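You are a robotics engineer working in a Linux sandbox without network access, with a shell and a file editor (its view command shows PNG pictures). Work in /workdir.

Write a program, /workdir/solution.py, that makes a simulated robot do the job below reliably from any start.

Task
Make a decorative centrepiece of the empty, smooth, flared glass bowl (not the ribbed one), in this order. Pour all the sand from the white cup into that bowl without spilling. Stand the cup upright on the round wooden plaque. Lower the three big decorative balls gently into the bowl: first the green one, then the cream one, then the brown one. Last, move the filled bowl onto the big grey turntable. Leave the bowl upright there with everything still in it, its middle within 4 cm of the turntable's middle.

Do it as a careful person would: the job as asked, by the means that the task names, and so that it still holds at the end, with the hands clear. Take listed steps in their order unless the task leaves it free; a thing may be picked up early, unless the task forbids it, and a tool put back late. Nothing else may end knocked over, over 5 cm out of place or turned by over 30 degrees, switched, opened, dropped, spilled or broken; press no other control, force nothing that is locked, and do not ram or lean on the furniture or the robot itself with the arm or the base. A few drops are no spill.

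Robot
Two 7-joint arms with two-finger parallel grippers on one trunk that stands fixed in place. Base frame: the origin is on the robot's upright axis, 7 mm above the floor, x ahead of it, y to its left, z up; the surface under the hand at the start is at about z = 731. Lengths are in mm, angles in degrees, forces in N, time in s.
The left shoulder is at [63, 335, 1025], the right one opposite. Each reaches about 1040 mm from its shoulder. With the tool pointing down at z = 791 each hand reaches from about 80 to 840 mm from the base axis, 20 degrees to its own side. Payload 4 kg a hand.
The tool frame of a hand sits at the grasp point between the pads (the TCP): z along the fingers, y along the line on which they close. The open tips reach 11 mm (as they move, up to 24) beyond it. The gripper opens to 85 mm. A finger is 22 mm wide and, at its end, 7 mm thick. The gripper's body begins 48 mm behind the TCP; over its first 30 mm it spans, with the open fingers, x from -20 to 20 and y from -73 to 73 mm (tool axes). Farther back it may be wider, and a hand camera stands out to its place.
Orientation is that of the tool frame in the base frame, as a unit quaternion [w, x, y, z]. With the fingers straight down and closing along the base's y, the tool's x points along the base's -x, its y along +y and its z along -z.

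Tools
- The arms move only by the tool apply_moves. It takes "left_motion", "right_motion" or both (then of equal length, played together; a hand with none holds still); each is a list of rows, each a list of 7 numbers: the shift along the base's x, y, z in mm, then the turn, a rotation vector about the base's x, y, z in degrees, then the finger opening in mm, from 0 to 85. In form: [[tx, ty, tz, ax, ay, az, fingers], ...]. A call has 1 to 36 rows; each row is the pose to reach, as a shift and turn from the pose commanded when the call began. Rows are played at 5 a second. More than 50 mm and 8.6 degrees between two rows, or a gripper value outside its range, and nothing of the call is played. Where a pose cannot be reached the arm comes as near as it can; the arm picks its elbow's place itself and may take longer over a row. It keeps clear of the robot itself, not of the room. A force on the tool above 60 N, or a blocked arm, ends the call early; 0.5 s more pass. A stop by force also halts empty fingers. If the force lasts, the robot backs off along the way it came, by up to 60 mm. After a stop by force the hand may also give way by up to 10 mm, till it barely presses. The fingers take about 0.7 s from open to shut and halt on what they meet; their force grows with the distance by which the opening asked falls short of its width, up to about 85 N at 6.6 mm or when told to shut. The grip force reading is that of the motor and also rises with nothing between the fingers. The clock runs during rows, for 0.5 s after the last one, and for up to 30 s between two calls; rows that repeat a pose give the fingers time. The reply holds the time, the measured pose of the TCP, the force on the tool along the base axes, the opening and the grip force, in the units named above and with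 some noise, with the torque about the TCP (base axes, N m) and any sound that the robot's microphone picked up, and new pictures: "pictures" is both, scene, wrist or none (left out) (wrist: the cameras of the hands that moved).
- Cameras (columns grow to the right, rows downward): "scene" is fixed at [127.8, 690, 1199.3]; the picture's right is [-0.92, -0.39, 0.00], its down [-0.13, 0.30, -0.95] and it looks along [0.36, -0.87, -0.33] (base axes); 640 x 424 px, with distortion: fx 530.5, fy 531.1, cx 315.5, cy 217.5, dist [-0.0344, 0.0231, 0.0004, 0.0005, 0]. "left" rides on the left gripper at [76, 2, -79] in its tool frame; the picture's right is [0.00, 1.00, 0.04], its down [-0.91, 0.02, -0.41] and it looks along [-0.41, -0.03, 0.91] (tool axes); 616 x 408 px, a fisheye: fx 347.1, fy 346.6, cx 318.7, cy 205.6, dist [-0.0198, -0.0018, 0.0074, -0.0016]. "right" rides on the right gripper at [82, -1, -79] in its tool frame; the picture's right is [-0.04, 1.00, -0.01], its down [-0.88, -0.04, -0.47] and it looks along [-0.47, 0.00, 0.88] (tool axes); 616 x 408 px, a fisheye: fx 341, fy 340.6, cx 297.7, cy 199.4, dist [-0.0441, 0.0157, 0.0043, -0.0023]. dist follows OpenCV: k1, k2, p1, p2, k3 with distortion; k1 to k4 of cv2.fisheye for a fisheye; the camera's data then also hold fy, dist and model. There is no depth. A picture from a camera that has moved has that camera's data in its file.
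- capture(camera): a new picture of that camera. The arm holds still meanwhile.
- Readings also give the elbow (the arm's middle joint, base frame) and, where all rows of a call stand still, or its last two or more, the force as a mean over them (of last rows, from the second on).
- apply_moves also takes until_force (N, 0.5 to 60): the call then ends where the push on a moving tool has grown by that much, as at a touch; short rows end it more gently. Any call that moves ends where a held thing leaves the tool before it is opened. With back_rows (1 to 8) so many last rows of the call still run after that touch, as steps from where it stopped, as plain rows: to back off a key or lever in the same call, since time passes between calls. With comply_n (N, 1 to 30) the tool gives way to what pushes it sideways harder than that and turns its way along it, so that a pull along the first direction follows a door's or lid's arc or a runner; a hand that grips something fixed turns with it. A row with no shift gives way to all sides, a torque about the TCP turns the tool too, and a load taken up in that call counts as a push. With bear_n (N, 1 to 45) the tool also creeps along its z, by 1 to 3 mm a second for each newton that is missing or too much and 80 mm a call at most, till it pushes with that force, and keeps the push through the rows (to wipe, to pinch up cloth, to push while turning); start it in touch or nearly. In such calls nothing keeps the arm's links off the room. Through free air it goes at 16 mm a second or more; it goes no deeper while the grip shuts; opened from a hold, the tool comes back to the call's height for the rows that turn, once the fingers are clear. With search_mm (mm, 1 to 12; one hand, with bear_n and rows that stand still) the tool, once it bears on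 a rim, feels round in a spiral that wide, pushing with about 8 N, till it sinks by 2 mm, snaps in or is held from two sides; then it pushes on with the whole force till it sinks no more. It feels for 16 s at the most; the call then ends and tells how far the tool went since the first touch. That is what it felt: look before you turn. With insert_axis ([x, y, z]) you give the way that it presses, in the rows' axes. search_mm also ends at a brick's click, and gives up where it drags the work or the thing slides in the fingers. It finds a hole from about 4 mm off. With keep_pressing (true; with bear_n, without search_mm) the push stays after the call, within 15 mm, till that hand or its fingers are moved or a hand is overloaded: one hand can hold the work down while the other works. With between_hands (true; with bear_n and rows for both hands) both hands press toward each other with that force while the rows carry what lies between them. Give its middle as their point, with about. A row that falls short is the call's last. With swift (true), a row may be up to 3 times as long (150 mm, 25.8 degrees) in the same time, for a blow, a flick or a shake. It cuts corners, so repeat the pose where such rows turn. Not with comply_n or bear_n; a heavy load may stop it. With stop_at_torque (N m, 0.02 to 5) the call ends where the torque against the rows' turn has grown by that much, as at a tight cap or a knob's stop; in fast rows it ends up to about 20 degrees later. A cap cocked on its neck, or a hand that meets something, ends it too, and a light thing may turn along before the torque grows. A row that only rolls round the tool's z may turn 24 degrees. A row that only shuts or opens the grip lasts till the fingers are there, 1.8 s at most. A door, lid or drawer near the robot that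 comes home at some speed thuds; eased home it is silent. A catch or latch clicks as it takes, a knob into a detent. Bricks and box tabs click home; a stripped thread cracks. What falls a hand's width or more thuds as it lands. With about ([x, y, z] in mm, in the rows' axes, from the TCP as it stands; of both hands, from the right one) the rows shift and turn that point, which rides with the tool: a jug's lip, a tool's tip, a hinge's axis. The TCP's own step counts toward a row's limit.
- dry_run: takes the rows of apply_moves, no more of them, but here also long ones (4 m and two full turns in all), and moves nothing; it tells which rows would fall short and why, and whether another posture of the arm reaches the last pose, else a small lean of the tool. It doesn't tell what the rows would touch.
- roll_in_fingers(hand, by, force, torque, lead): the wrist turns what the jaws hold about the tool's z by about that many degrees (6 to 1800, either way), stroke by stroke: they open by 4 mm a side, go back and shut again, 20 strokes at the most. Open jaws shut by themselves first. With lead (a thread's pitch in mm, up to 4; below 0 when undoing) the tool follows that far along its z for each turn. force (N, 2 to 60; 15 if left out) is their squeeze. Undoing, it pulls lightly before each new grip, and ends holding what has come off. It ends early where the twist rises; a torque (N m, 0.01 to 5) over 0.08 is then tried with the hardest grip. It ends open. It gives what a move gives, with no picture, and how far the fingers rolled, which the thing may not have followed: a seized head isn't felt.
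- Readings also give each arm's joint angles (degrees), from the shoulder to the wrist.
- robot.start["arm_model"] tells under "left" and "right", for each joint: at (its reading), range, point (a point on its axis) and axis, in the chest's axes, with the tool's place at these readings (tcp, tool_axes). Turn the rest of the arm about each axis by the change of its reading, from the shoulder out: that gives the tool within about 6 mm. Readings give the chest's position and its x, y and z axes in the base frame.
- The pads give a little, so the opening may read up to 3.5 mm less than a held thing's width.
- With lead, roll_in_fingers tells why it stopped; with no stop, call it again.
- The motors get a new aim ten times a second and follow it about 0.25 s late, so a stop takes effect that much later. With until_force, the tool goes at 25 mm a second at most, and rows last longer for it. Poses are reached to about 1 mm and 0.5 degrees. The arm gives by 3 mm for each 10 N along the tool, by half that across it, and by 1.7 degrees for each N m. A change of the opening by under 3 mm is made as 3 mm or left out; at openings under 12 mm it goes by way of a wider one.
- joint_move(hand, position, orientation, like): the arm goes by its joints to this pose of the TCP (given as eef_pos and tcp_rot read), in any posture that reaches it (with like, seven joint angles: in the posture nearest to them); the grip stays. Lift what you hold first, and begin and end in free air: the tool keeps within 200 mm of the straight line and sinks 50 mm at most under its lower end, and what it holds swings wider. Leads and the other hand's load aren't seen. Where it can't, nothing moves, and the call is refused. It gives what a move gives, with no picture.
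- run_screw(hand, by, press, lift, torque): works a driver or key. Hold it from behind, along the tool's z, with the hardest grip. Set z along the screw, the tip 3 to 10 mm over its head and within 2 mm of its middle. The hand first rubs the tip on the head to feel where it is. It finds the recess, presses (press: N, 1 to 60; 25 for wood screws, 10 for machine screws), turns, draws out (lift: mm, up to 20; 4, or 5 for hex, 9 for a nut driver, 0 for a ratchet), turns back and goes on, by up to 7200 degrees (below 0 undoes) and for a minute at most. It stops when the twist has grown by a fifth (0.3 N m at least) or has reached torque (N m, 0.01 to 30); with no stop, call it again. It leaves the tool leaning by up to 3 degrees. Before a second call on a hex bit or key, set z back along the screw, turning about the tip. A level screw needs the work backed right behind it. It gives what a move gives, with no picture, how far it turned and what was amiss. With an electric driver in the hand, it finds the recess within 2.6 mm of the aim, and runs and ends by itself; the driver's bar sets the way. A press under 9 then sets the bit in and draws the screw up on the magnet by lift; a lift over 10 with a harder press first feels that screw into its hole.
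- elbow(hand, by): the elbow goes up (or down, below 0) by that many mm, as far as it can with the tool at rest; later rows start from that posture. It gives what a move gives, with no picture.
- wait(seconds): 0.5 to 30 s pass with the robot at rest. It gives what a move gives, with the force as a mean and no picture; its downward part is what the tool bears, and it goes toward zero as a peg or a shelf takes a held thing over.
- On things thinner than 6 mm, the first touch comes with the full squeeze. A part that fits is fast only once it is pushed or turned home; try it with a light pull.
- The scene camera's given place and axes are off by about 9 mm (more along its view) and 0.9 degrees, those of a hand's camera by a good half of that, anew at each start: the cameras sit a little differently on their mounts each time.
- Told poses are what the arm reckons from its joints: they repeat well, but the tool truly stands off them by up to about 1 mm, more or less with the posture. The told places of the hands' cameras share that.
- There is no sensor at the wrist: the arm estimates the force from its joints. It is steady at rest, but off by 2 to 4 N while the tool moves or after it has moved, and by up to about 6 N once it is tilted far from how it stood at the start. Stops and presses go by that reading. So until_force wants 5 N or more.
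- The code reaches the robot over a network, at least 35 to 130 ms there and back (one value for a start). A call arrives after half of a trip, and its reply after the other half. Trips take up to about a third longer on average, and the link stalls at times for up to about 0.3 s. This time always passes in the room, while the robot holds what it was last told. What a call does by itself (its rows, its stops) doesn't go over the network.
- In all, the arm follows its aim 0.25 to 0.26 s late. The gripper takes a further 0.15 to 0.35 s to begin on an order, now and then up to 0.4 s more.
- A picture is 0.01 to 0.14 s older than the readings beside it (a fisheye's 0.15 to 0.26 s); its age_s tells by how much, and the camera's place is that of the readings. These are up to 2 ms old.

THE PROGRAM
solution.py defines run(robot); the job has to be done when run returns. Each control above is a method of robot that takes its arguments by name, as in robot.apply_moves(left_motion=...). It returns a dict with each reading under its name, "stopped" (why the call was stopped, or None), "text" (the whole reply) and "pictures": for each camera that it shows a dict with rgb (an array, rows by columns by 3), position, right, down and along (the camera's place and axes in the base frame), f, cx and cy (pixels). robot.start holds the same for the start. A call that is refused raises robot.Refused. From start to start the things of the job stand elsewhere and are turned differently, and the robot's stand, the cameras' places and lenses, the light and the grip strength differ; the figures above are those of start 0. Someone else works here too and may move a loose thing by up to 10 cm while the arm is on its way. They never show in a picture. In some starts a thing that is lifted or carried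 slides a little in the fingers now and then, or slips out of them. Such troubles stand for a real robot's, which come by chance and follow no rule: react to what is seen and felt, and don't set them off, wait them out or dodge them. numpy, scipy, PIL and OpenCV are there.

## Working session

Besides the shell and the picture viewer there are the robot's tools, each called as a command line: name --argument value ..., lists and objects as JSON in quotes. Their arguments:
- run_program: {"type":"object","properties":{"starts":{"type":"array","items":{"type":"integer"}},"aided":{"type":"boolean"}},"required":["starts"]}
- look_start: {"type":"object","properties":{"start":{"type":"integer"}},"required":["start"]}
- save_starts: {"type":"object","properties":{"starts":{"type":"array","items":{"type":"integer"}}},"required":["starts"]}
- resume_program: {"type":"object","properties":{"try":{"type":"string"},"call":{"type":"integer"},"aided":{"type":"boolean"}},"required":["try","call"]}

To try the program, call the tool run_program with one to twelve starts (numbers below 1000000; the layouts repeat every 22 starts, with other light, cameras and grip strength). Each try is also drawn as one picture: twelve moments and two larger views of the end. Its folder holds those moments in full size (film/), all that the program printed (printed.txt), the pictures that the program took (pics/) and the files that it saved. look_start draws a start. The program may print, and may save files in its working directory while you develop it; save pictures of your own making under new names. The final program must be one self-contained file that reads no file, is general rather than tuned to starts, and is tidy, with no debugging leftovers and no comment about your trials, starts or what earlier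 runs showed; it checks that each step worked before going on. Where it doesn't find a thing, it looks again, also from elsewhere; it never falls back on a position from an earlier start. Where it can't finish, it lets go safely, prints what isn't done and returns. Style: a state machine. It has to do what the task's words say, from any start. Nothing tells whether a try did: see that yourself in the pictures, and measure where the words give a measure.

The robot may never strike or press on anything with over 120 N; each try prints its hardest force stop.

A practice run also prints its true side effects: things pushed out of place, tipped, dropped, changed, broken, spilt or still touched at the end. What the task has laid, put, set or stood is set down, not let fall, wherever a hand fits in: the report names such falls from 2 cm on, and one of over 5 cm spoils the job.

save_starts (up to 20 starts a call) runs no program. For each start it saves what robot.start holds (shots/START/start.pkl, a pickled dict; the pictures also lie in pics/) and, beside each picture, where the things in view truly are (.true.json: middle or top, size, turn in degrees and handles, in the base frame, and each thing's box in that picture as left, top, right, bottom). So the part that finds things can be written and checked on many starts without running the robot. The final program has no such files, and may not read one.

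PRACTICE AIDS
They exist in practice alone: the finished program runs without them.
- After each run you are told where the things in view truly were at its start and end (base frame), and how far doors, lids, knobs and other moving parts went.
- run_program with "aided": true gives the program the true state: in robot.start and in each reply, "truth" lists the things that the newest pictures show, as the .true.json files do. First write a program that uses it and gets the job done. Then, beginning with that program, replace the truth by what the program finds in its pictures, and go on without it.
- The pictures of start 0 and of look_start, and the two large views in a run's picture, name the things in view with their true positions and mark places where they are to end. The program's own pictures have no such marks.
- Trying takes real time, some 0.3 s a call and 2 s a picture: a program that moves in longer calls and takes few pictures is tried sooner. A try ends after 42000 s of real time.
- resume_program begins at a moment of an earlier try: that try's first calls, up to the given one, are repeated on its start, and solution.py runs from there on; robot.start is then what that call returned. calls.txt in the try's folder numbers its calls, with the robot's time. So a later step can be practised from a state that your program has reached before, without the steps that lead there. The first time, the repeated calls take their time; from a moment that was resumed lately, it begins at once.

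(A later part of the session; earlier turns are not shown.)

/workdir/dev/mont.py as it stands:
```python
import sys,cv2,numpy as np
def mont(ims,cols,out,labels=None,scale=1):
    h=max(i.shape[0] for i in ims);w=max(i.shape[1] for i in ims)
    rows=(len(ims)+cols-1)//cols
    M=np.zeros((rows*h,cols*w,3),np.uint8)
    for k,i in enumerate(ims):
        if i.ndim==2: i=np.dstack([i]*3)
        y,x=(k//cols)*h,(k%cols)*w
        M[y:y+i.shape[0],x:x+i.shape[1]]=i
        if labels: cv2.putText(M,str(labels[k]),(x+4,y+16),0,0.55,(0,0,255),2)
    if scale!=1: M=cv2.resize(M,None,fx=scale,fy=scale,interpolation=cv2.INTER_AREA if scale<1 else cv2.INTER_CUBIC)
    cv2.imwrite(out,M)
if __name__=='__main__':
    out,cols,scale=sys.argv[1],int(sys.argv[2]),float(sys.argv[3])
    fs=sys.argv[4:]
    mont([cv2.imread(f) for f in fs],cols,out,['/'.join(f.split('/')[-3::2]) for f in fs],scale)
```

View /workdir/runs/048_start1027/film.png

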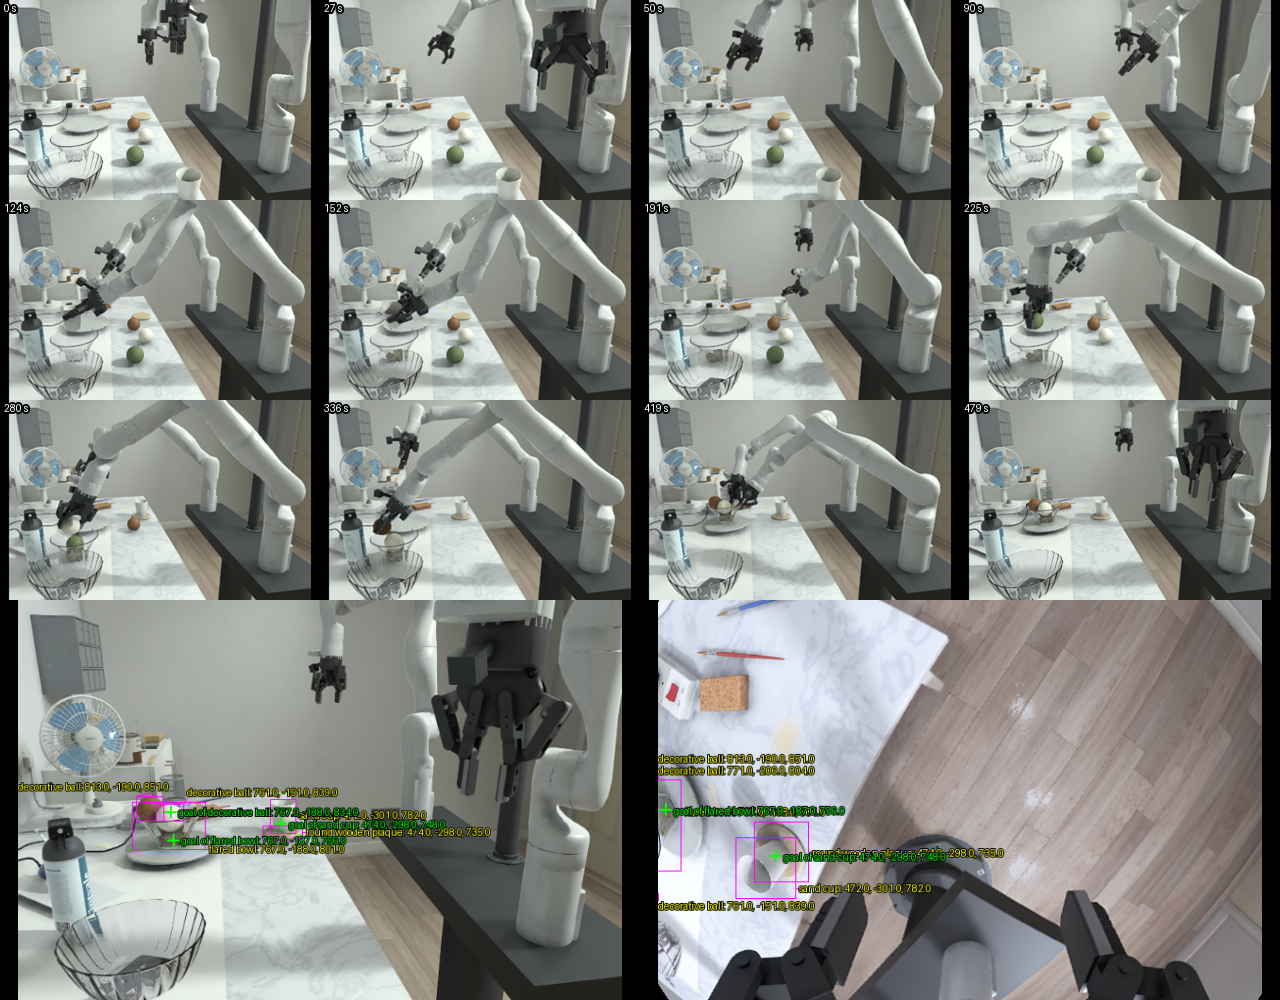

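```bash
cd /workdir && ls runs/048_start1027 runs/048_start1027/film && ls runs/048_start1027/pics | grep png | tail -8 && cat dev/vw.py
```

```text
runs/048_start1027:
calls.txt
film
film.png
pics
printed.txt
solution.py

runs/048_start1027/film:
00_0s.png
01_27s.png
02_50s.png
03_90s.png
04_124s.png
05_152s.png
06_191s.png
07_225s.png
08_280s.png
09_336s.png
10_419s.png
11_479s.png
261_right.png
263_left.png
268_right.png
270_left.png
285_right.png
288_right.png
292_right.png
295_right.png
import sys,glob,cv2
sys.path.insert(0,'/workdir/dev')
from mont import mont
cols,scale=int(sys.argv[1]),float(sys.argv[2]); ims=[];L=[]
for a in sys.argv[3:]:
    if '_' in a: run=a; fs=[f for f in sorted(glob.glob(f'/workdir/runs/{run}/pics/*.png')) if '/000_' not in f]
    else: ims.append(cv2.imread(fs[int(a)])); L.append(run.replace('_start','/')+' v'+a)
mont(ims,cols,'/workdir/v/a.png',L,scale)
```

```bash
cd /workdir && args=""; for s in 1027 1028 1029 1030 1031 1032 1033 1034 1035 1036; do args="$args 048_start$s -3 -1"; done; python3 dev/vw.py 4 0.62 $args
```

```text
(no output)
```

View /workdir/v/a.png

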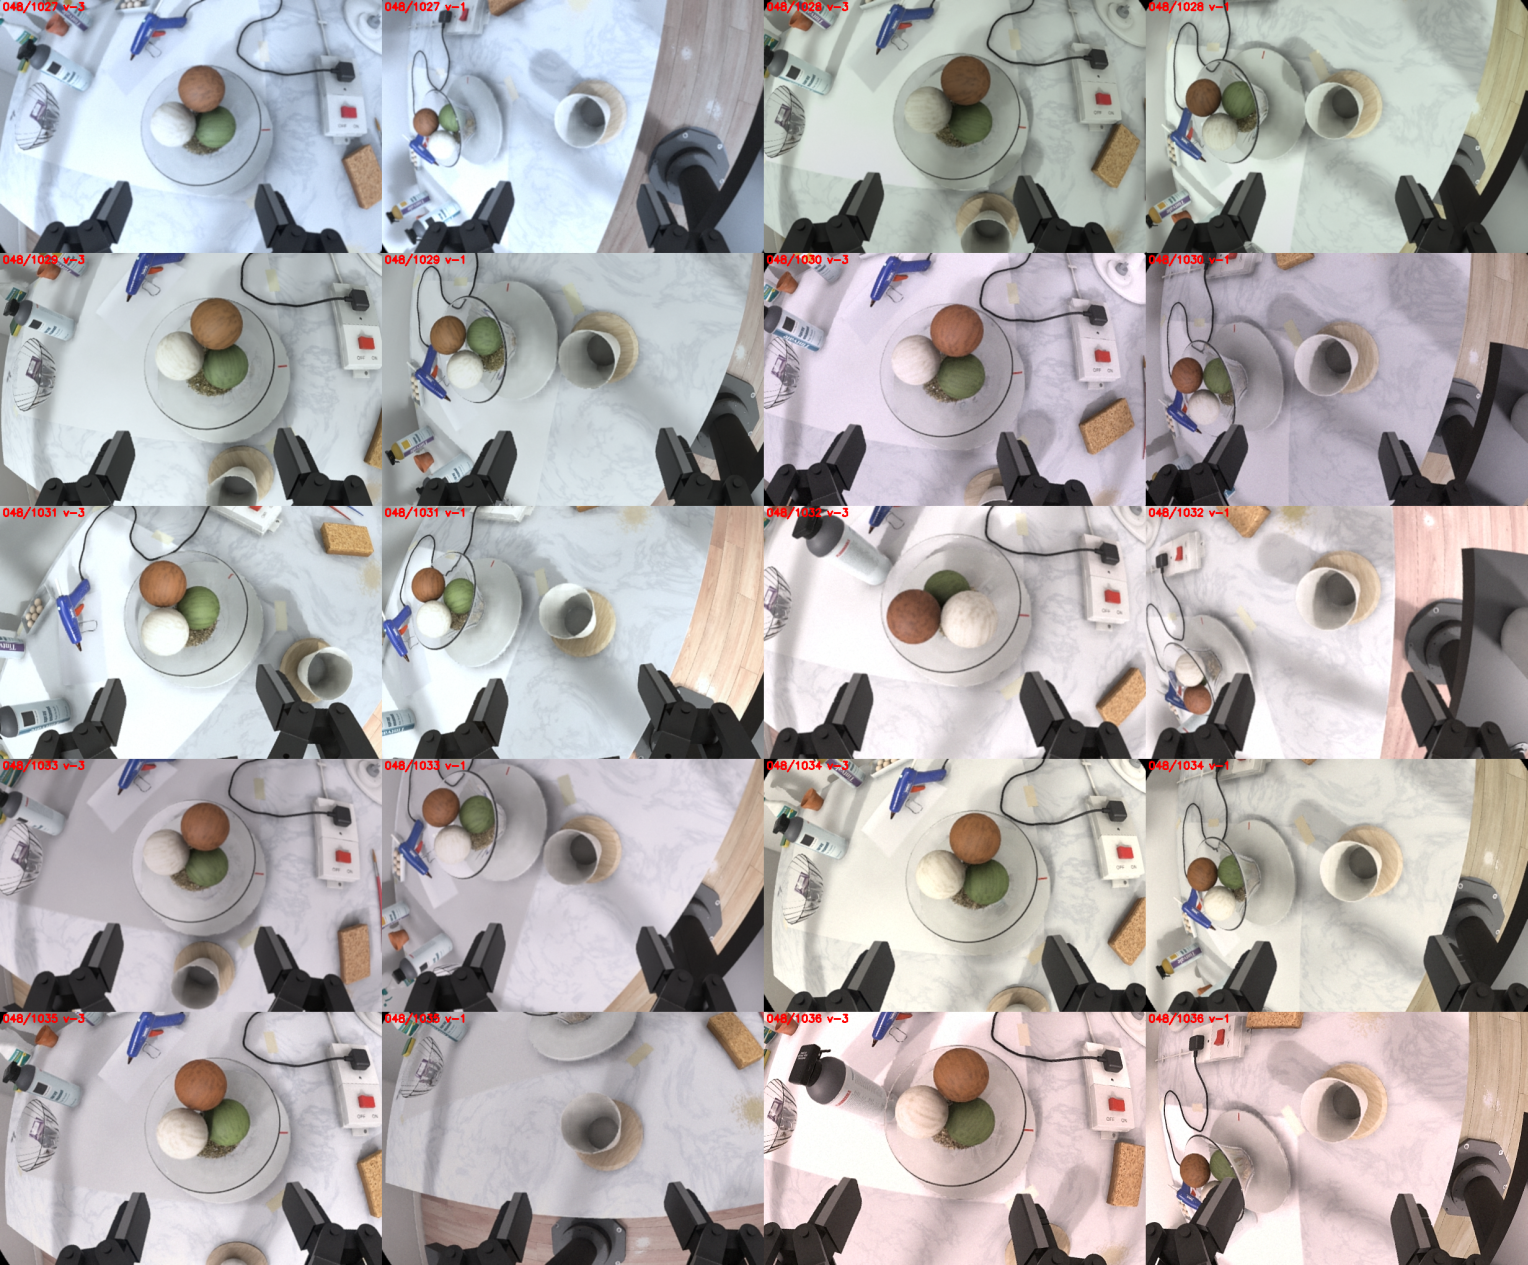

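run_program --starts '[1037,1038,1039,1040,1041,1042,1043,1044,1045,1046,1047,1048]'

```text
start 1037: the program ran to its end; ended at 506 s after 277 calls; force stops 0; side effects: none; picture: runs/049_start1037/film.png
truly, at the start (base frame, mm): sand cup middle [289.0, 545.0, 852.0], turned -24.0 degrees; flared bowl middle [724.0, 153.0, 857.0], turned -84.0 degrees; round wooden plaque middle [429.0, -296.0, 814.0], turned -10.0 degrees; decorative ball middle [539.0, 233.0, 843.0], turned 111.0 degrees; decorative ball middle [416.0, 81.0, 843.0], turned -75.0 degrees; decorative ball middle [557.0, -142.0, 843.0], turned 161.0 degrees; turntable top [749.0, -197.0, 836.0], turned -84.0 degrees
truly, at the end (base frame, mm): sand cup middle [432.0, -301.0, 865.0], turned -46.0 degrees; flared bowl middle [751.0, -196.0, 885.0], turned -82.0 degrees; round wooden plaque middle [429.0, -296.0, 814.0], turned -10.0 degrees; decorative ball middle [753.0, -217.0, 889.0], turned 107.0 degrees; decorative ball middle [744.0, -157.0, 926.0], turned -104.0 degrees; decorative ball middle [801.0, -199.0, 940.0], turned -168.0 degrees; turntable top [749.0, -197.0, 836.0], turned -81.0 degrees
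truly, parts that move: turntable plate turns from 0 (shut) to 360 (open) degrees: 0 at the start, 0 to 3.3 on the way, 3.3 at the end; outlet switch turns from -14 (shut) to 14 (open) degrees: 14 at the start, 14 to 14 on the way, 14 at the end; black can trigger turns from 0 (shut) to 17 (open) degrees: -0 at the start, -0 to -0 on the way, -0 at the end; loaded glue stick slides from 0 (shut) to 106 (open) mm: 31.7 at the start, 31.7 to 31.7 on the way, 31.7 at the end; wire stand turns from 0 (shut) to 60 (open) degrees: -0 at the start, -0 to -0 on the way, 0 at the end; glue gun trigger turns from 0 (shut) to 18 (open) degrees: -0 at the start, -0 to -0 on the way, -0 at the end
The centrepiece is done; the bowl stands 3 mm from the turntable's middle.

start 1038: the program ran to its end; ended at 482 s after 260 calls; force stops 0; side effects: none; picture: runs/049_start1038/film.png
truly, at the start (base frame, mm): sand cup middle [423.0, 418.0, 845.0], turned -151.0 degrees; flared bowl middle [730.0, 113.0, 850.0], turned -86.0 degrees; round wooden plaque middle [404.0, -362.0, 807.0], turned -117.0 degrees; decorative ball middle [526.0, 156.0, 836.0], turned -10.0 degrees; decorative ball middle [421.0, 115.0, 836.0], turned 153.0 degrees; decorative ball middle [501.0, -176.0, 836.0], turned 39.0 degrees; turntable top [740.0, -237.0, 828.0], turned -86.0 degrees
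truly, at the end (base frame, mm): sand cup middle [403.0, -360.0, 858.0], turned -164.0 degrees; flared bowl middle [742.0, -239.0, 878.0], turned -85.0 degrees; round wooden plaque middle [404.0, -362.0, 807.0], turned -117.0 degrees; decorative ball middle [737.0, -260.0, 883.0], turned 18.0 degrees; decorative ball middle [748.0, -200.0, 919.0], turned -107.0 degrees; decorative ball middle [788.0, -257.0, 933.0], turned 70.0 degrees; turntable top [740.0, -237.0, 828.0], turned -82.0 degrees
truly, parts that move: turntable plate turns from 0 (shut) to 360 (open) degrees: 0 at the start, 0 to 4.6 on the way, 4.6 at the end; outlet switch turns from -14 (shut) to 14 (open) degrees: 14 at the start, 14 to 14 on the way, 14 at the end; black can trigger turns from 0 (shut) to 17 (open) degrees: -0 at the start, -0 to -0 on the way, -0 at the end; loaded glue stick slides from 0 (shut) to 105 (open) mm: 31.6 at the start, 31.6 to 31.6 on the way, 31.6 at the end; wire stand turns from 0 (shut) to 60 (open) degrees: 0.2 at the start, 0.2 to 0.2 on the way, 0.2 at the end; glue gun trigger turns from 0 (shut) to 18 (open) degrees: -0 at the start, -0 to -0 on the way, -0 at the end
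The centrepiece is done; the bowl stands 3 mm from the turntable's middle.

start 1039: the program ran to its end; ended at 504 s after 260 calls; force stops 0; side effects: none; picture: runs/049_start1039/film.png
truly, at the start (base frame, mm): sand cup middle [410.0, 395.0, 830.0], turned -67.0 degrees; flared bowl middle [685.0, 126.0, 835.0], turned -104.0 degrees; round wooden plaque middle [545.0, -314.0, 792.0], turned -118.0 degrees; decorative ball middle [497.0, 216.0, 821.0], turned 143.0 degrees; decorative ball middle [461.0, 48.0, 821.0], turned -151.0 degrees; decorative ball middle [494.0, -128.0, 821.0], turned -73.0 degrees; turntable top [774.0, -163.0, 814.0], turned -86.0 degrees; black can trigger middle [790.0, 253.0, 994.0], turned to -0.0 degrees (shut 0.0, open 17.0); black spray paint can middle [783.0, 222.0, 904.0], turned -103.0 degrees; ribbed bowl middle [741.0, 398.0, 832.0], turned -86.0 degrees
truly, at the end (base frame, mm): sand cup middle [546.0, -314.0, 843.0], turned -71.0 degrees; flared bowl middle [776.0, -164.0, 862.0], turned -101.0 degrees; round wooden plaque middle [545.0, -314.0, 792.0], turned -118.0 degrees; decorative ball middle [773.0, -185.0, 867.0], turned 143.0 degrees; decorative ball middle [777.0, -125.0, 903.0], turned 131.0 degrees; decorative ball middle [824.0, -175.0, 915.0], turned -39.0 degrees; turntable top [774.0, -163.0, 814.0], turned -82.0 degrees
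truly, parts that move: black can trigger turns from 0 (shut) to 17 (open) degrees: -0 at the start, -0 to -0 on the way, -0 at the end; turntable plate turns from 0 (shut) to 360 (open) degrees: 0 at the start, 0 to 3.3 on the way, 3.3 at the end; outlet switch turns from -14 (shut) to 14 (open) degrees: 14 at the start, 14 to 14 on the way, 14 at the end; loaded glue stick slides from 0 (shut) to 103 (open) mm: 31 at the start, 31 to 31 on the way, 31 at the end; wire stand turns from 0 (shut) to 60 (open) degrees: 0.3 at the start, 0.3 to 0.3 on the way, 0.3 at the end; glue gun trigger turns from 0 (shut) to 18 (open) degrees: -0 at the start, -0 to -0 on the way, -0 at the end
The centrepiece is done; the bowl stands 3 mm from the turntable's middle.

start 1040: the program ran to its end; ended at 504 s after 264 calls; force stops 0; side effects: none; picture: runs/049_start1040/film.png
truly, at the start (base frame, mm): sand cup middle [518.0, 501.0, 769.0], turned 25.0 degrees; flared bowl middle [734.0, 116.0, 774.0], turned -85.0 degrees; round wooden plaque middle [467.0, -302.0, 734.0], turned -56.0 degrees; decorative ball middle [536.0, 150.0, 761.0], turned -135.0 degrees; decorative ball middle [419.0, 91.0, 761.0], turned -24.0 degrees; decorative ball middle [490.0, -146.0, 761.0], turned 174.0 degrees; turntable top [752.0, -203.0, 754.0], turned -85.0 degrees
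truly, at the end (base frame, mm): sand cup middle [469.0, -299.0, 781.0], turned -3.0 degrees; flared bowl middle [753.0, -203.0, 799.0], turned -85.0 degrees; round wooden plaque middle [467.0, -302.0, 734.0], turned -56.0 degrees; decorative ball middle [753.0, -221.0, 802.0], turned -106.0 degrees; decorative ball middle [759.0, -167.0, 837.0], turned -88.0 degrees; decorative ball middle [797.0, -218.0, 850.0], turned -156.0 degrees; turntable top [752.0, -203.0, 754.0], turned -79.0 degrees
truly, parts that move: turntable plate turns from 0 (shut) to 360 (open) degrees: -0 at the start, -0 to 5.4 on the way, 5.4 at the end; black can trigger turns from 0 (shut) to 17 (open) degrees: -0 at the start, -0 to -0 on the way, -0 at the end; loaded glue stick slides from 0 (shut) to 96 (open) mm: 28.9 at the start, 28.9 to 28.9 on the way, 28.9 at the end; wire stand turns from 0 (shut) to 60 (open) degrees: -0 at the start, -0 to -0 on the way, -0 at the end; glue gun trigger turns from 0 (shut) to 18 (open) degrees: -0 at the start, -0 to -0 on the way, -0 at the end; outlet switch turns from -14 (shut) to 14 (open) degrees: 14 at the start, 14 to 14 on the way, 14 at the end
The centrepiece is done; the bowl stands 2 mm from the turntable's middle.

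start 1041: the program ran to its end; ended at 488 s after 264 calls; force stops 0; side effects: none; picture: runs/049_start1041/film.png
truly, at the start (base frame, mm): sand cup middle [379.0, 264.0, 844.0], turned 154.0 degrees; flared bowl middle [736.0, 161.0, 849.0], turned -88.0 degrees; round wooden plaque middle [494.0, -374.0, 805.0], turned -28.0 degrees; decorative ball middle [540.0, 267.0, 835.0], turned 109.0 degrees; decorative ball middle [371.0, 146.0, 835.0], turned 126.0 degrees; decorative ball middle [442.0, -99.0, 835.0], turned 60.0 degrees; turntable top [737.0, -190.0, 827.0], turned -88.0 degrees
truly, at the end (base frame, mm): sand cup middle [492.0, -375.0, 857.0], turned 174.0 degrees; flared bowl middle [740.0, -190.0, 877.0], turned -87.0 degrees; round wooden plaque middle [495.0, -376.0, 805.0], turned -29.0 degrees; decorative ball middle [746.0, -208.0, 876.0], turned 99.0 degrees; decorative ball middle [725.0, -153.0, 918.0], turned -99.0 degrees; decorative ball middle [788.0, -184.0, 929.0], turned 102.0 degrees; turntable top [737.0, -190.0, 827.0], turned -90.0 degrees
truly, parts that move: turntable plate turns from 0 (shut) to 360 (open) degrees: 0 at the start, -2.2 to 0 on the way, -2.2 at the end; outlet switch turns from -14 (shut) to 14 (open) degrees: 14 at the start, 14 to 14 on the way, 14 at the end; black can trigger turns from 0 (shut) to 17 (open) degrees: -0 at the start, -0 to -0 on the way, -0 at the end; loaded glue stick slides from 0 (shut) to 106 (open) mm: 31.7 at the start, 31.7 to 31.7 on the way, 31.7 at the end; wire stand turns from 0 (shut) to 60 (open) degrees: -0 at the start, -0 to -0 on the way, -0 at the end; glue gun trigger turns from 0 (shut) to 18 (open) degrees: -0 at the start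, -0 to -0 on the way, -0 at the end
The centrepiece is done; the bowl stands 3 mm from the turntable's middle.

start 1042: the program ran to its end; ended at 475 s after 260 calls; force stops 0; side effects: none; picture: runs/049_start1042/film.png
truly, at the start (base frame, mm): sand cup middle [567.0, 251.0, 840.0], turned -110.0 degrees; flared bowl middle [742.0, 49.0, 845.0], turned -94.0 degrees; round wooden plaque middle [377.0, -431.0, 802.0], turned -166.0 degrees; decorative ball middle [546.0, 125.0, 831.0], turned 41.0 degrees; decorative ball middle [368.0, 64.0, 831.0], turned 86.0 degrees; decorative ball middle [427.0, -198.0, 831.0], turned 56.0 degrees; turntable top [707.0, -300.0, 824.0], turned -94.0 degrees
truly, at the end (base frame, mm): sand cup middle [381.0, -434.0, 853.0], turned -127.0 degrees; flared bowl middle [710.0, -304.0, 873.0], turned -93.0 degrees; round wooden plaque middle [377.0, -431.0, 802.0], turned -166.0 degrees; decorative ball middle [702.0, -323.0, 877.0], turned 3.0 degrees; decorative ball middle [722.0, -265.0, 914.0], turned 29.0 degrees; decorative ball middle [752.0, -329.0, 927.0], turned 79.0 degrees; turntable top [707.0, -300.0, 824.0], turned -85.0 degrees
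truly, parts that move: black can trigger turns from 0 (shut) to 17 (open) degrees: -0 at the start, -0 to -0 on the way, -0 at the end; turntable plate turns from 0 (shut) to 360 (open) degrees: 0 at the start, 0 to 8.3 on the way, 8.3 at the end; loaded glue stick slides from 0 (shut) to 106 (open) mm: 31.7 at the start, 31.7 to 31.7 on the way, 31.7 at the end; wire stand turns from 0 (shut) to 60 (open) degrees: -0 at the start, -0 to -0 on the way, -0 at the end; glue gun trigger turns from 0 (shut) to 18 (open) degrees: -0 at the start, -0 to -0 on the way, -0 at the end; outlet switch turns from -14 (shut) to 14 (open) degrees: 14 at the start, 14 to 14 on the way, 14 at the end
The centrepiece is done; the bowl stands 5 mm from the turntable's middle.

start 1043: the program ran to its end; ended at 480 s after 259 calls; force stops 0; side effects: none; picture: runs/049_start1043/film.png
truly, at the start (base frame, mm): sand cup middle [457.0, 310.0, 770.0], turned -125.0 degrees; flared bowl middle [776.0, 55.0, 774.0], turned -95.0 degrees; round wooden plaque middle [528.0, -323.0, 735.0], turned 129.0 degrees; decorative ball middle [622.0, 226.0, 761.0], turned 83.0 degrees; decorative ball middle [486.0, 122.0, 761.0], turned -41.0 degrees; decorative ball middle [568.0, -191.0, 761.0], turned -93.0 degrees; turntable top [736.0, -258.0, 754.0], turned -95.0 degrees
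truly, at the end (base frame, mm): sand cup middle [527.0, -328.0, 781.0], turned -117.0 degrees; flared bowl middle [738.0, -257.0, 799.0], turned -95.0 degrees; round wooden plaque middle [528.0, -323.0, 735.0], turned 129.0 degrees; decorative ball middle [739.0, -274.0, 799.0], turned 64.0 degrees; decorative ball middle [729.0, -222.0, 836.0], turned -106.0 degrees; decorative ball middle [782.0, -259.0, 846.0], turned -127.0 degrees; turntable top [736.0, -258.0, 754.0], turned -93.0 degrees
truly, parts that move: turntable plate turns from 0 (shut) to 360 (open) degrees: -0 at the start, -0.1 to 1.9 on the way, 1.9 at the end; black can trigger turns from 0 (shut) to 17 (open) degrees: -0 at the start, -0 to -0 on the way, -0 at the end; loaded glue stick slides from 0 (shut) to 95 (open) mm: 28.5 at the start, 28.5 to 28.5 on the way, 28.5 at the end; glue gun trigger turns from 0 (shut) to 18 (open) degrees: -0 at the start, -0 to -0 on the way, -0 at the end; wire stand turns from 0 (shut) to 60 (open) degrees: 0 at the start, 0 to 0 on the way, -0 at the end; outlet switch turns from -14 (shut) to 14 (open) degrees: 14 at the start, 14 to 14 on the way, 14 at the end
The centrepiece is done; the bowl stands 0 mm from the turntable's middle.

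start 1044: the program ran to its end; ended at 492 s after 261 calls; force stops 0; side effects: none; picture: runs/049_start1044/film.png
truly, at the start (base frame, mm): sand cup middle [615.0, 269.0, 847.0], turned -105.0 degrees; flared bowl middle [804.0, 61.0, 852.0], turned -96.0 degrees; round wooden plaque middle [417.0, -363.0, 809.0], turned 50.0 degrees; decorative ball middle [601.0, 119.0, 838.0], turned 50.0 degrees; decorative ball middle [458.0, 70.0, 838.0], turned 35.0 degrees; decorative ball middle [461.0, -75.0, 838.0], turned -20.0 degrees; turntable top [756.0, -286.0, 831.0], turned -96.0 degrees
truly, at the end (base frame, mm): sand cup middle [417.0, -364.0, 860.0], turned -134.0 degrees; flared bowl middle [759.0, -292.0, 880.0], turned -95.0 degrees; round wooden plaque middle [417.0, -363.0, 809.0], turned 50.0 degrees; decorative ball middle [751.0, -312.0, 886.0], turned 62.0 degrees; decorative ball middle [762.0, -251.0, 922.0], turned -54.0 degrees; decorative ball middle [805.0, -308.0, 933.0], turned 12.0 degrees; turntable top [756.0, -286.0, 831.0], turned -84.0 degrees
truly, parts that move: turntable plate turns from 0 (shut) to 360 (open) degrees: 0 at the start, 0 to 12.1 on the way, 11.6 at the end; black can trigger turns from 0 (shut) to 17 (open) degrees: -0 at the start, -0 to -0 on the way, -0 at the end; loaded glue stick slides from 0 (shut) to 106 (open) mm: 31.7 at the start, 31.7 to 31.7 on the way, 31.7 at the end; wire stand turns from 0 (shut) to 60 (open) degrees: 0.3 at the start, 0.3 to 0.3 on the way, 0.3 at the end; outlet switch turns from -14 (shut) to 14 (open) degrees: 14 at the start, 14 to 14 on the way, 14 at the end; glue gun trigger turns from 0 (shut) to 18 (open) degrees: -0 at the start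, -0 to -0 on the way, -0 at the end
The centrepiece is done; the bowl stands 7 mm from the turntable's middle.

start 1045: the program ran to its end; ended at 468 s after 262 calls; force stops 0; side effects: none; picture: runs/049_start1045/film.png
truly, at the start (base frame, mm): sand cup middle [488.0, 452.0, 837.0], turned -139.0 degrees; flared bowl middle [810.0, 96.0, 842.0], turned -87.0 degrees; round wooden plaque middle [496.0, -350.0, 799.0], turned -100.0 degrees; decorative ball middle [589.0, 237.0, 828.0], turned -176.0 degrees; decorative ball middle [536.0, -49.0, 828.0], turned 0.0 degrees; decorative ball middle [576.0, -170.0, 828.0], turned 167.0 degrees; turntable top [817.0, -250.0, 821.0], turned -87.0 degrees
truly, at the end (base frame, mm): sand cup middle [494.0, -350.0, 850.0], turned -162.0 degrees; flared bowl middle [819.0, -252.0, 869.0], turned -85.0 degrees; round wooden plaque middle [496.0, -350.0, 799.0], turned -100.0 degrees; decorative ball middle [817.0, -270.0, 868.0], turned 171.0 degrees; decorative ball middle [823.0, -214.0, 910.0], turned -65.0 degrees; decorative ball middle [863.0, -270.0, 921.0], turned -164.0 degrees; turntable top [817.0, -250.0, 821.0], turned -83.0 degrees
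truly, parts that move: turntable plate turns from 0 (shut) to 360 (open) degrees: -0 at the start, -0.1 to 3.3 on the way, 3.3 at the end; black can trigger turns from 0 (shut) to 17 (open) degrees: -0 at the start, -0 to -0 on the way, -0 at the end; loaded glue stick slides from 0 (shut) to 104 (open) mm: 31.2 at the start, 31.2 to 31.2 on the way, 31.2 at the end; wire stand turns from 0 (shut) to 60 (open) degrees: 0.3 at the start, 0.3 to 0.3 on the way, 0.3 at the end; glue gun trigger turns from 0 (shut) to 18 (open) degrees: -0 at the start, -0 to -0 on the way, -0 at the end; outlet switch turns from -14 (shut) to 14 (open) degrees: 14 at the start, 14 to 14 on the way, 14 at the end
The centrepiece is done; the bowl stands 5 mm from the turntable's middle.

start 1046: the program ran to its end; ended at 472 s after 260 calls; force stops 0; side effects: none; picture: runs/049_start1046/film.png
truly, at the start (base frame, mm): sand cup middle [367.0, 238.0, 845.0], turned 4.0 degrees; flared bowl middle [730.0, 167.0, 850.0], turned -87.0 degrees; round wooden plaque middle [533.0, -224.0, 807.0], turned -37.0 degrees; decorative ball middle [528.0, 169.0, 836.0], turned -29.0 degrees; decorative ball middle [405.0, 45.0, 836.0], turned 27.0 degrees; decorative ball middle [442.0, -62.0, 836.0], turned 111.0 degrees; turntable top [737.0, -184.0, 829.0], turned -87.0 degrees
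truly, at the end (base frame, mm): sand cup middle [534.0, -224.0, 858.0], turned 47.0 degrees; flared bowl middle [738.0, -185.0, 878.0], turned -85.0 degrees; round wooden plaque middle [533.0, -224.0, 807.0], turned -37.0 degrees; decorative ball middle [734.0, -204.0, 878.0], turned -11.0 degrees; decorative ball middle [746.0, -146.0, 919.0], turned -36.0 degrees; decorative ball middle [782.0, -206.0, 931.0], turned 129.0 degrees; turntable top [737.0, -184.0, 829.0], turned -80.0 degrees
truly, parts that move: turntable plate turns from 0 (shut) to 360 (open) degrees: 0 at the start, 0 to 6.5 on the way, 6.5 at the end; outlet switch turns from -14 (shut) to 14 (open) degrees: 14 at the start, 14 to 14 on the way, 14 at the end; black can trigger turns from 0 (shut) to 17 (open) degrees: -0 at the start, -0 to -0 on the way, -0 at the end; loaded glue stick slides from 0 (shut) to 106 (open) mm: 31.7 at the start, 31.7 to 31.7 on the way, 31.7 at the end; wire stand turns from 0 (shut) to 60 (open) degrees: 0.3 at the start, 0.3 to 0.3 on the way, 0.3 at the end; glue gun trigger turns from 0 (shut) to 18 (open) degrees: -0 at the start, -0 to -0 on the way, -0 at the end
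The centrepiece is done; the bowl stands 2 mm from the turntable's middle.

start 1047: the program ran to its end; ended at 488 s after 265 calls; force stops 0; side effects: none; picture: runs/049_start1047/film.png
truly, at the start (base frame, mm): sand cup middle [511.0, 484.0, 816.0], turned -79.0 degrees; flared bowl middle [725.0, 158.0, 820.0], turned -88.0 degrees; round wooden plaque middle [495.0, -227.0, 778.0], turned -96.0 degrees; decorative ball middle [537.0, 276.0, 807.0], turned -111.0 degrees; decorative ball middle [406.0, 199.0, 807.0], turned -179.0 degrees; decorative ball middle [453.0, -50.0, 807.0], turned -38.0 degrees; turntable top [725.0, -182.0, 799.0], turned -88.0 degrees
truly, at the end (base frame, mm): sand cup middle [494.0, -229.0, 828.0], turned -100.0 degrees; flared bowl middle [727.0, -184.0, 847.0], turned -90.0 degrees; round wooden plaque middle [495.0, -227.0, 778.0], turned -96.0 degrees; decorative ball middle [725.0, -203.0, 849.0], turned -128.0 degrees; decorative ball middle [738.0, -146.0, 888.0], turned -87.0 degrees; decorative ball middle [771.0, -205.0, 901.0], turned -20.0 degrees; turntable top [725.0, -182.0, 799.0], turned -95.0 degrees
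truly, parts that move: turntable plate turns from 0 (shut) to 360 (open) degrees: -0 at the start, -7 to -0 on the way, -7 at the end; outlet switch turns from -14 (shut) to 14 (open) degrees: 14 at the start, 14 to 14 on the way, 14 at the end; black can trigger turns from 0 (shut) to 17 (open) degrees: -0 at the start, -0 to -0 on the way, -0 at the end; loaded glue stick slides from 0 (shut) to 102 (open) mm: 30.7 at the start, 30.7 to 30.7 on the way, 30.7 at the end; wire stand turns from 0 (shut) to 60 (open) degrees: 0.4 at the start, 0.3 to 0.4 on the way, 0.3 at the end; glue gun trigger turns from 0 (shut) to 18 (open) degrees: -0 at the start, -0 to -0 on the way, -0 at the end
The centrepiece is done; the bowl stands 2 mm from the turntable's middle.

start 1048: the program ran to its end; ended at 475 s after 259 calls; force stops 0; side effects: none; picture: runs/049_start1048/film.png
truly, at the start (base frame, mm): sand cup middle [468.0, 374.0, 817.0], turned 153.0 degrees; flared bowl middle [793.0, 113.0, 822.0], turned -91.0 degrees; round wooden plaque middle [497.0, -363.0, 780.0], turned -139.0 degrees; decorative ball middle [604.0, 220.0, 808.0], turned 174.0 degrees; decorative ball middle [448.0, 161.0, 808.0], turned -127.0 degrees; decorative ball middle [492.0, -129.0, 808.0], turned 111.0 degrees; turntable top [773.0, -228.0, 801.0], turned -91.0 degrees
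truly, at the end (base frame, mm): sand cup middle [501.0, -365.0, 829.0], turned 149.0 degrees; flared bowl middle [776.0, -228.0, 849.0], turned -94.0 degrees; round wooden plaque middle [497.0, -363.0, 780.0], turned -139.0 degrees; decorative ball middle [770.0, -247.0, 852.0], turned 154.0 degrees; decorative ball middle [777.0, -189.0, 890.0], turned 145.0 degrees; decorative ball middle [820.0, -242.0, 899.0], turned 137.0 degrees; turntable top [773.0, -228.0, 801.0], turned -93.0 degrees
truly, parts that move: turntable plate turns from 0 (shut) to 360 (open) degrees: -0 at the start, -2.1 to -0 on the way, -2.1 at the end; outlet switch turns from -14 (shut) to 14 (open) degrees: 14 at the start, 14 to 14 on the way, 14 at the end; black can trigger turns from 0 (shut) to 17 (open) degrees: -0 at the start, -0 to -0 on the way, -0 at the end; loaded glue stick slides from 0 (shut) to 103 (open) mm: 30.8 at the start, 30.8 to 30.8 on the way, 30.8 at the end; wire stand turns from 0 (shut) to 60 (open) degrees: 0.3 at the start, 0.3 to 0.3 on the way, 0.3 at the end; glue gun trigger turns from 0 (shut) to 18 (open) degrees: -0 at the start, -0 to -0 on the way, -0 at the end; gold can trigger turns from 0 (shut) to 17 (open) degrees: -0 at the start, -0 to -0 on the way, -0 at the end
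The centrepiece is done; the bowl stands 3 mm from the turntable's middle.
```

```bash
cd /workdir && md5sum solution.py runs/048_start1027/solution.py runs/049_start1048/solution.py && args=""; for s in 1037 1038 1039 1040 1041 1042 1043 1044 1045 1046 1047 1048; do args="$args 049_start$s -3 -1"; done; python3 dev/vw.py 4 0.6 $args; cat runs/04[89]_start*/printed.txt | sort | uniq -c; cat dev/drop4.py
```

```text
8c478cc003a873e4ace96b86cae657d2  solution.py
8c478cc003a873e4ace96b86cae657d2  runs/048_start1027/solution.py
8c478cc003a873e4ace96b86cae657d2  runs/049_start1048/solution.py
      1 The centrepiece is done; the bowl stands 0 mm from the turntable's middle.
      1 The centrepiece is done; the bowl stands 1 mm from the turntable's middle.
      8 The centrepiece is done; the bowl stands 2 mm from the turntable's middle.
      6 The centrepiece is done; the bowl stands 3 mm from the turntable's middle.
      2 The centrepiece is done; the bowl stands 4 mm from the turntable's middle.
      3 The centrepiece is done; the bowl stands 5 mm from the turntable's middle.
      1 The centrepiece is done; the bowl stands 7 mm from the turntable's middle.

_rng=np.random.default_rng()
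_sb=Job.set_bowl; _sc=Job.stand_cup; _BD=[True,True]
def _stand(self):
    if _BD[1]:
        _BD[1]=False
        az,route,trial=self.plan_cup_stand(); self.watch(self.plaque,trial.postures); k=len(route)-_rng.integers(0,6); self.arm.move(*route[:k],step=22,angle=4); _log('DROP way',k,len(route))
        self.arm.set_fingers(OPEN); raise Trouble('cup dropped by hook')
    return _sc(self)
def _set(self):
    if _BD[0]:
        _BD[0]=False
        self.carry_bowl(short_by=_rng.choice([1,170])); a=self.arm.team[_rng.integers(len(self.arm.team))]; team=self.arm.team; self.arm.team=[self.arm]
        a.set_fingers(30); a.move(shifted(a.pose,back=45),step=10); a.set_fingers(0); self.arm.team=team; raise Trouble(f'bowl let go by hook, {a.hand}')
    return _sb(self)
Job.set_bowl=_set; Job.stand_cup=_stand
```

View /workdir/v/a.png

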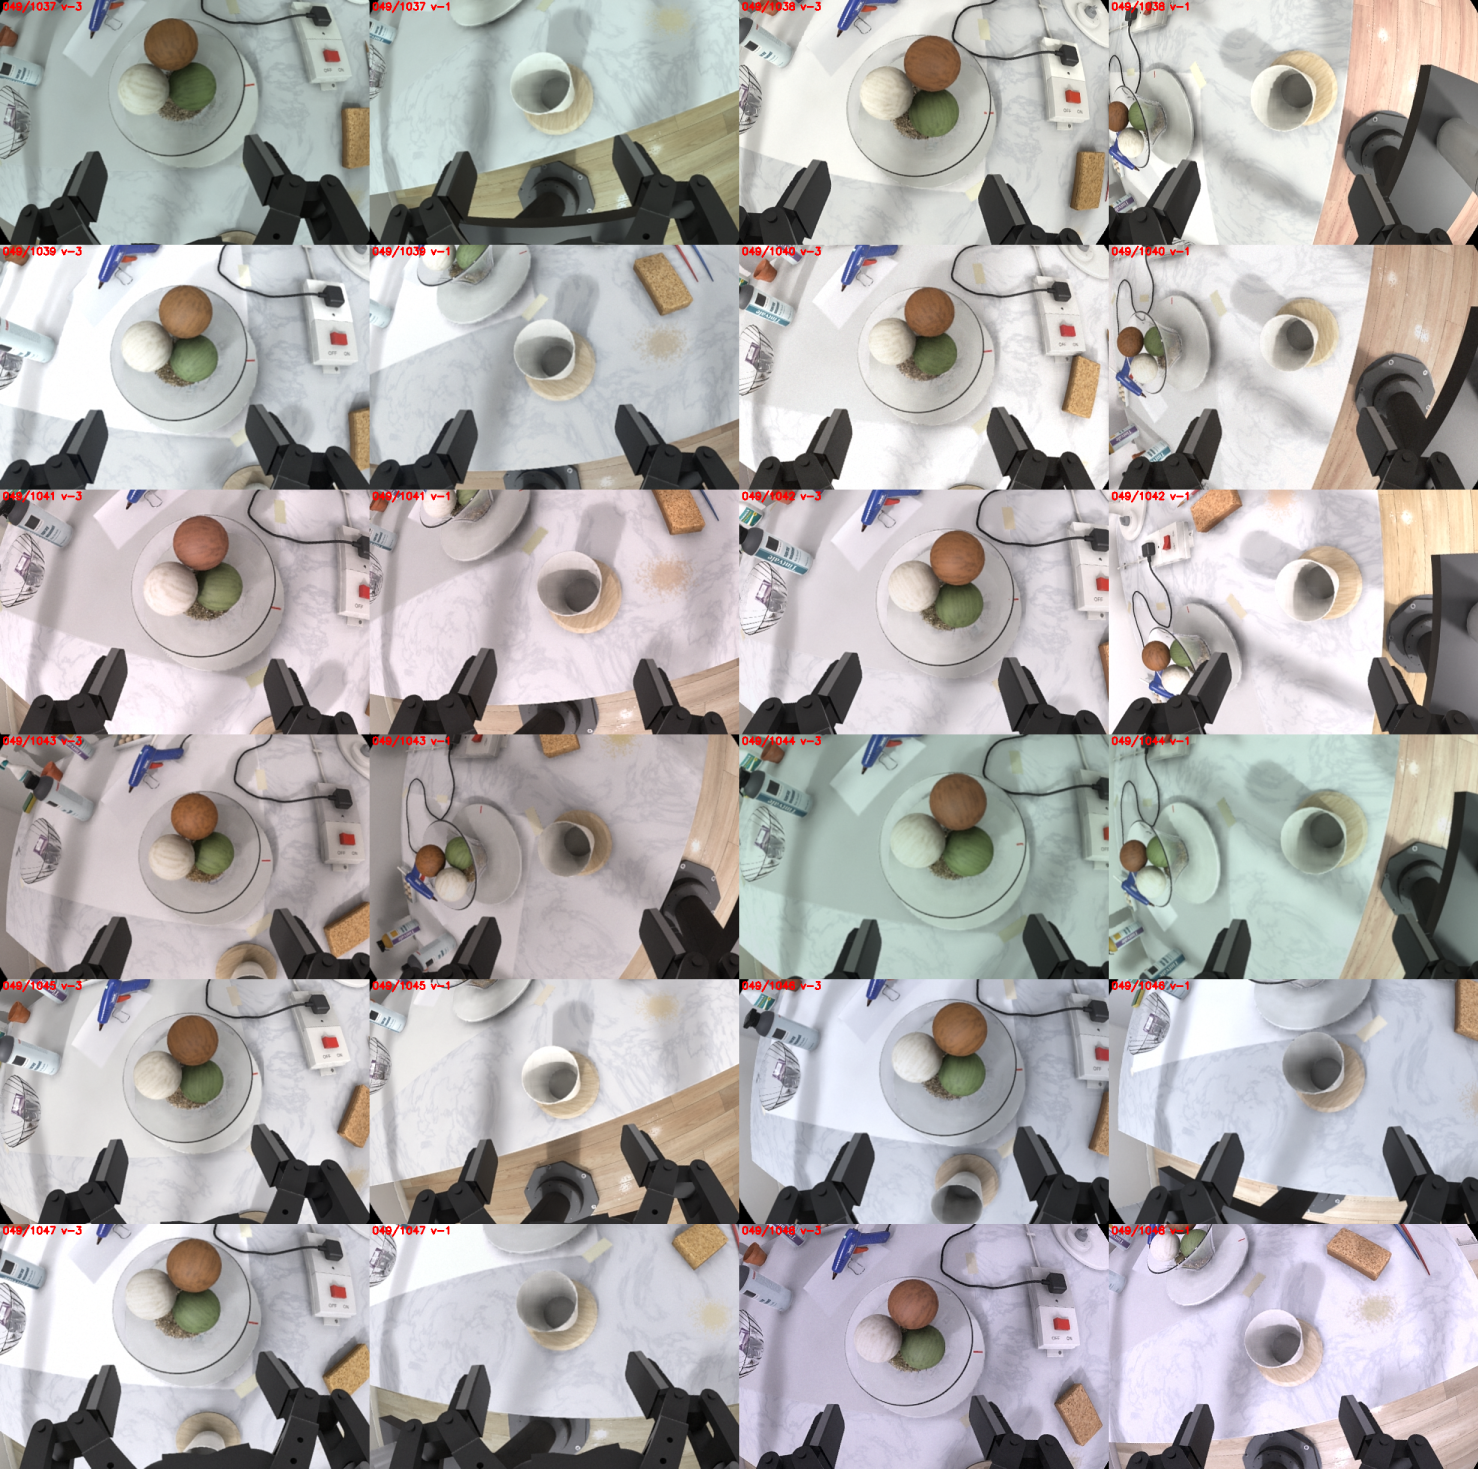

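```bash
cd /workdir && python3 dev/vw.py 4 0.62 049_start1039 2 -1 049_start1041 2 -1 049_start1045 2 -1 049_start1048 2 -1; head -5 runs/049_start1037/calls.txt | cut -c1-200; echo ...; cat runs/04[89]_start*/calls.txt | grep -iE 'stop|slip|left the|refus|thud' | sed -E 's/[0-9.]+/N/g' | cut -c1-160 | sort | uniq -c | sort -rn | head; echo; grep -nE 'open\(|truth|imwrite|pickle|_log|import os|import sys' solution.py; python3 -m pyflakes solution.py 2>&1 | head
```

```text
1 8.4 s joint_move
2 18.8 s joint_move
3 19.9 s wait
4 19.9 s capture
5 26.8 s joint_move
...
python3.13: No module named pyflakes
```

View /workdir/v/a.png

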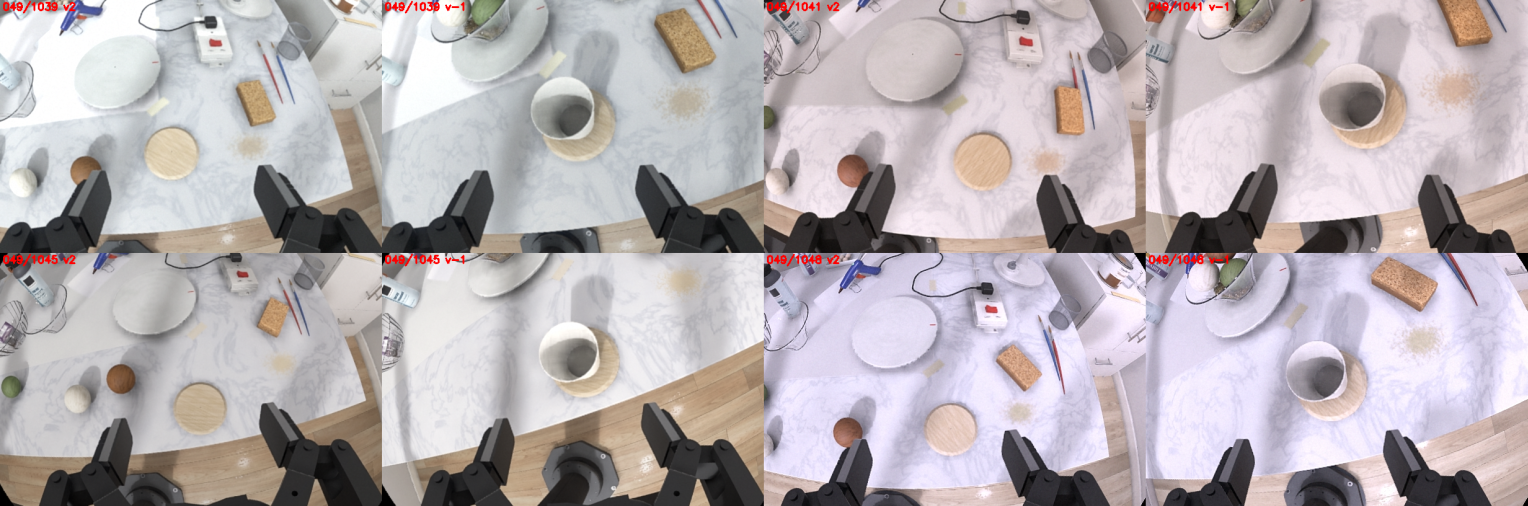

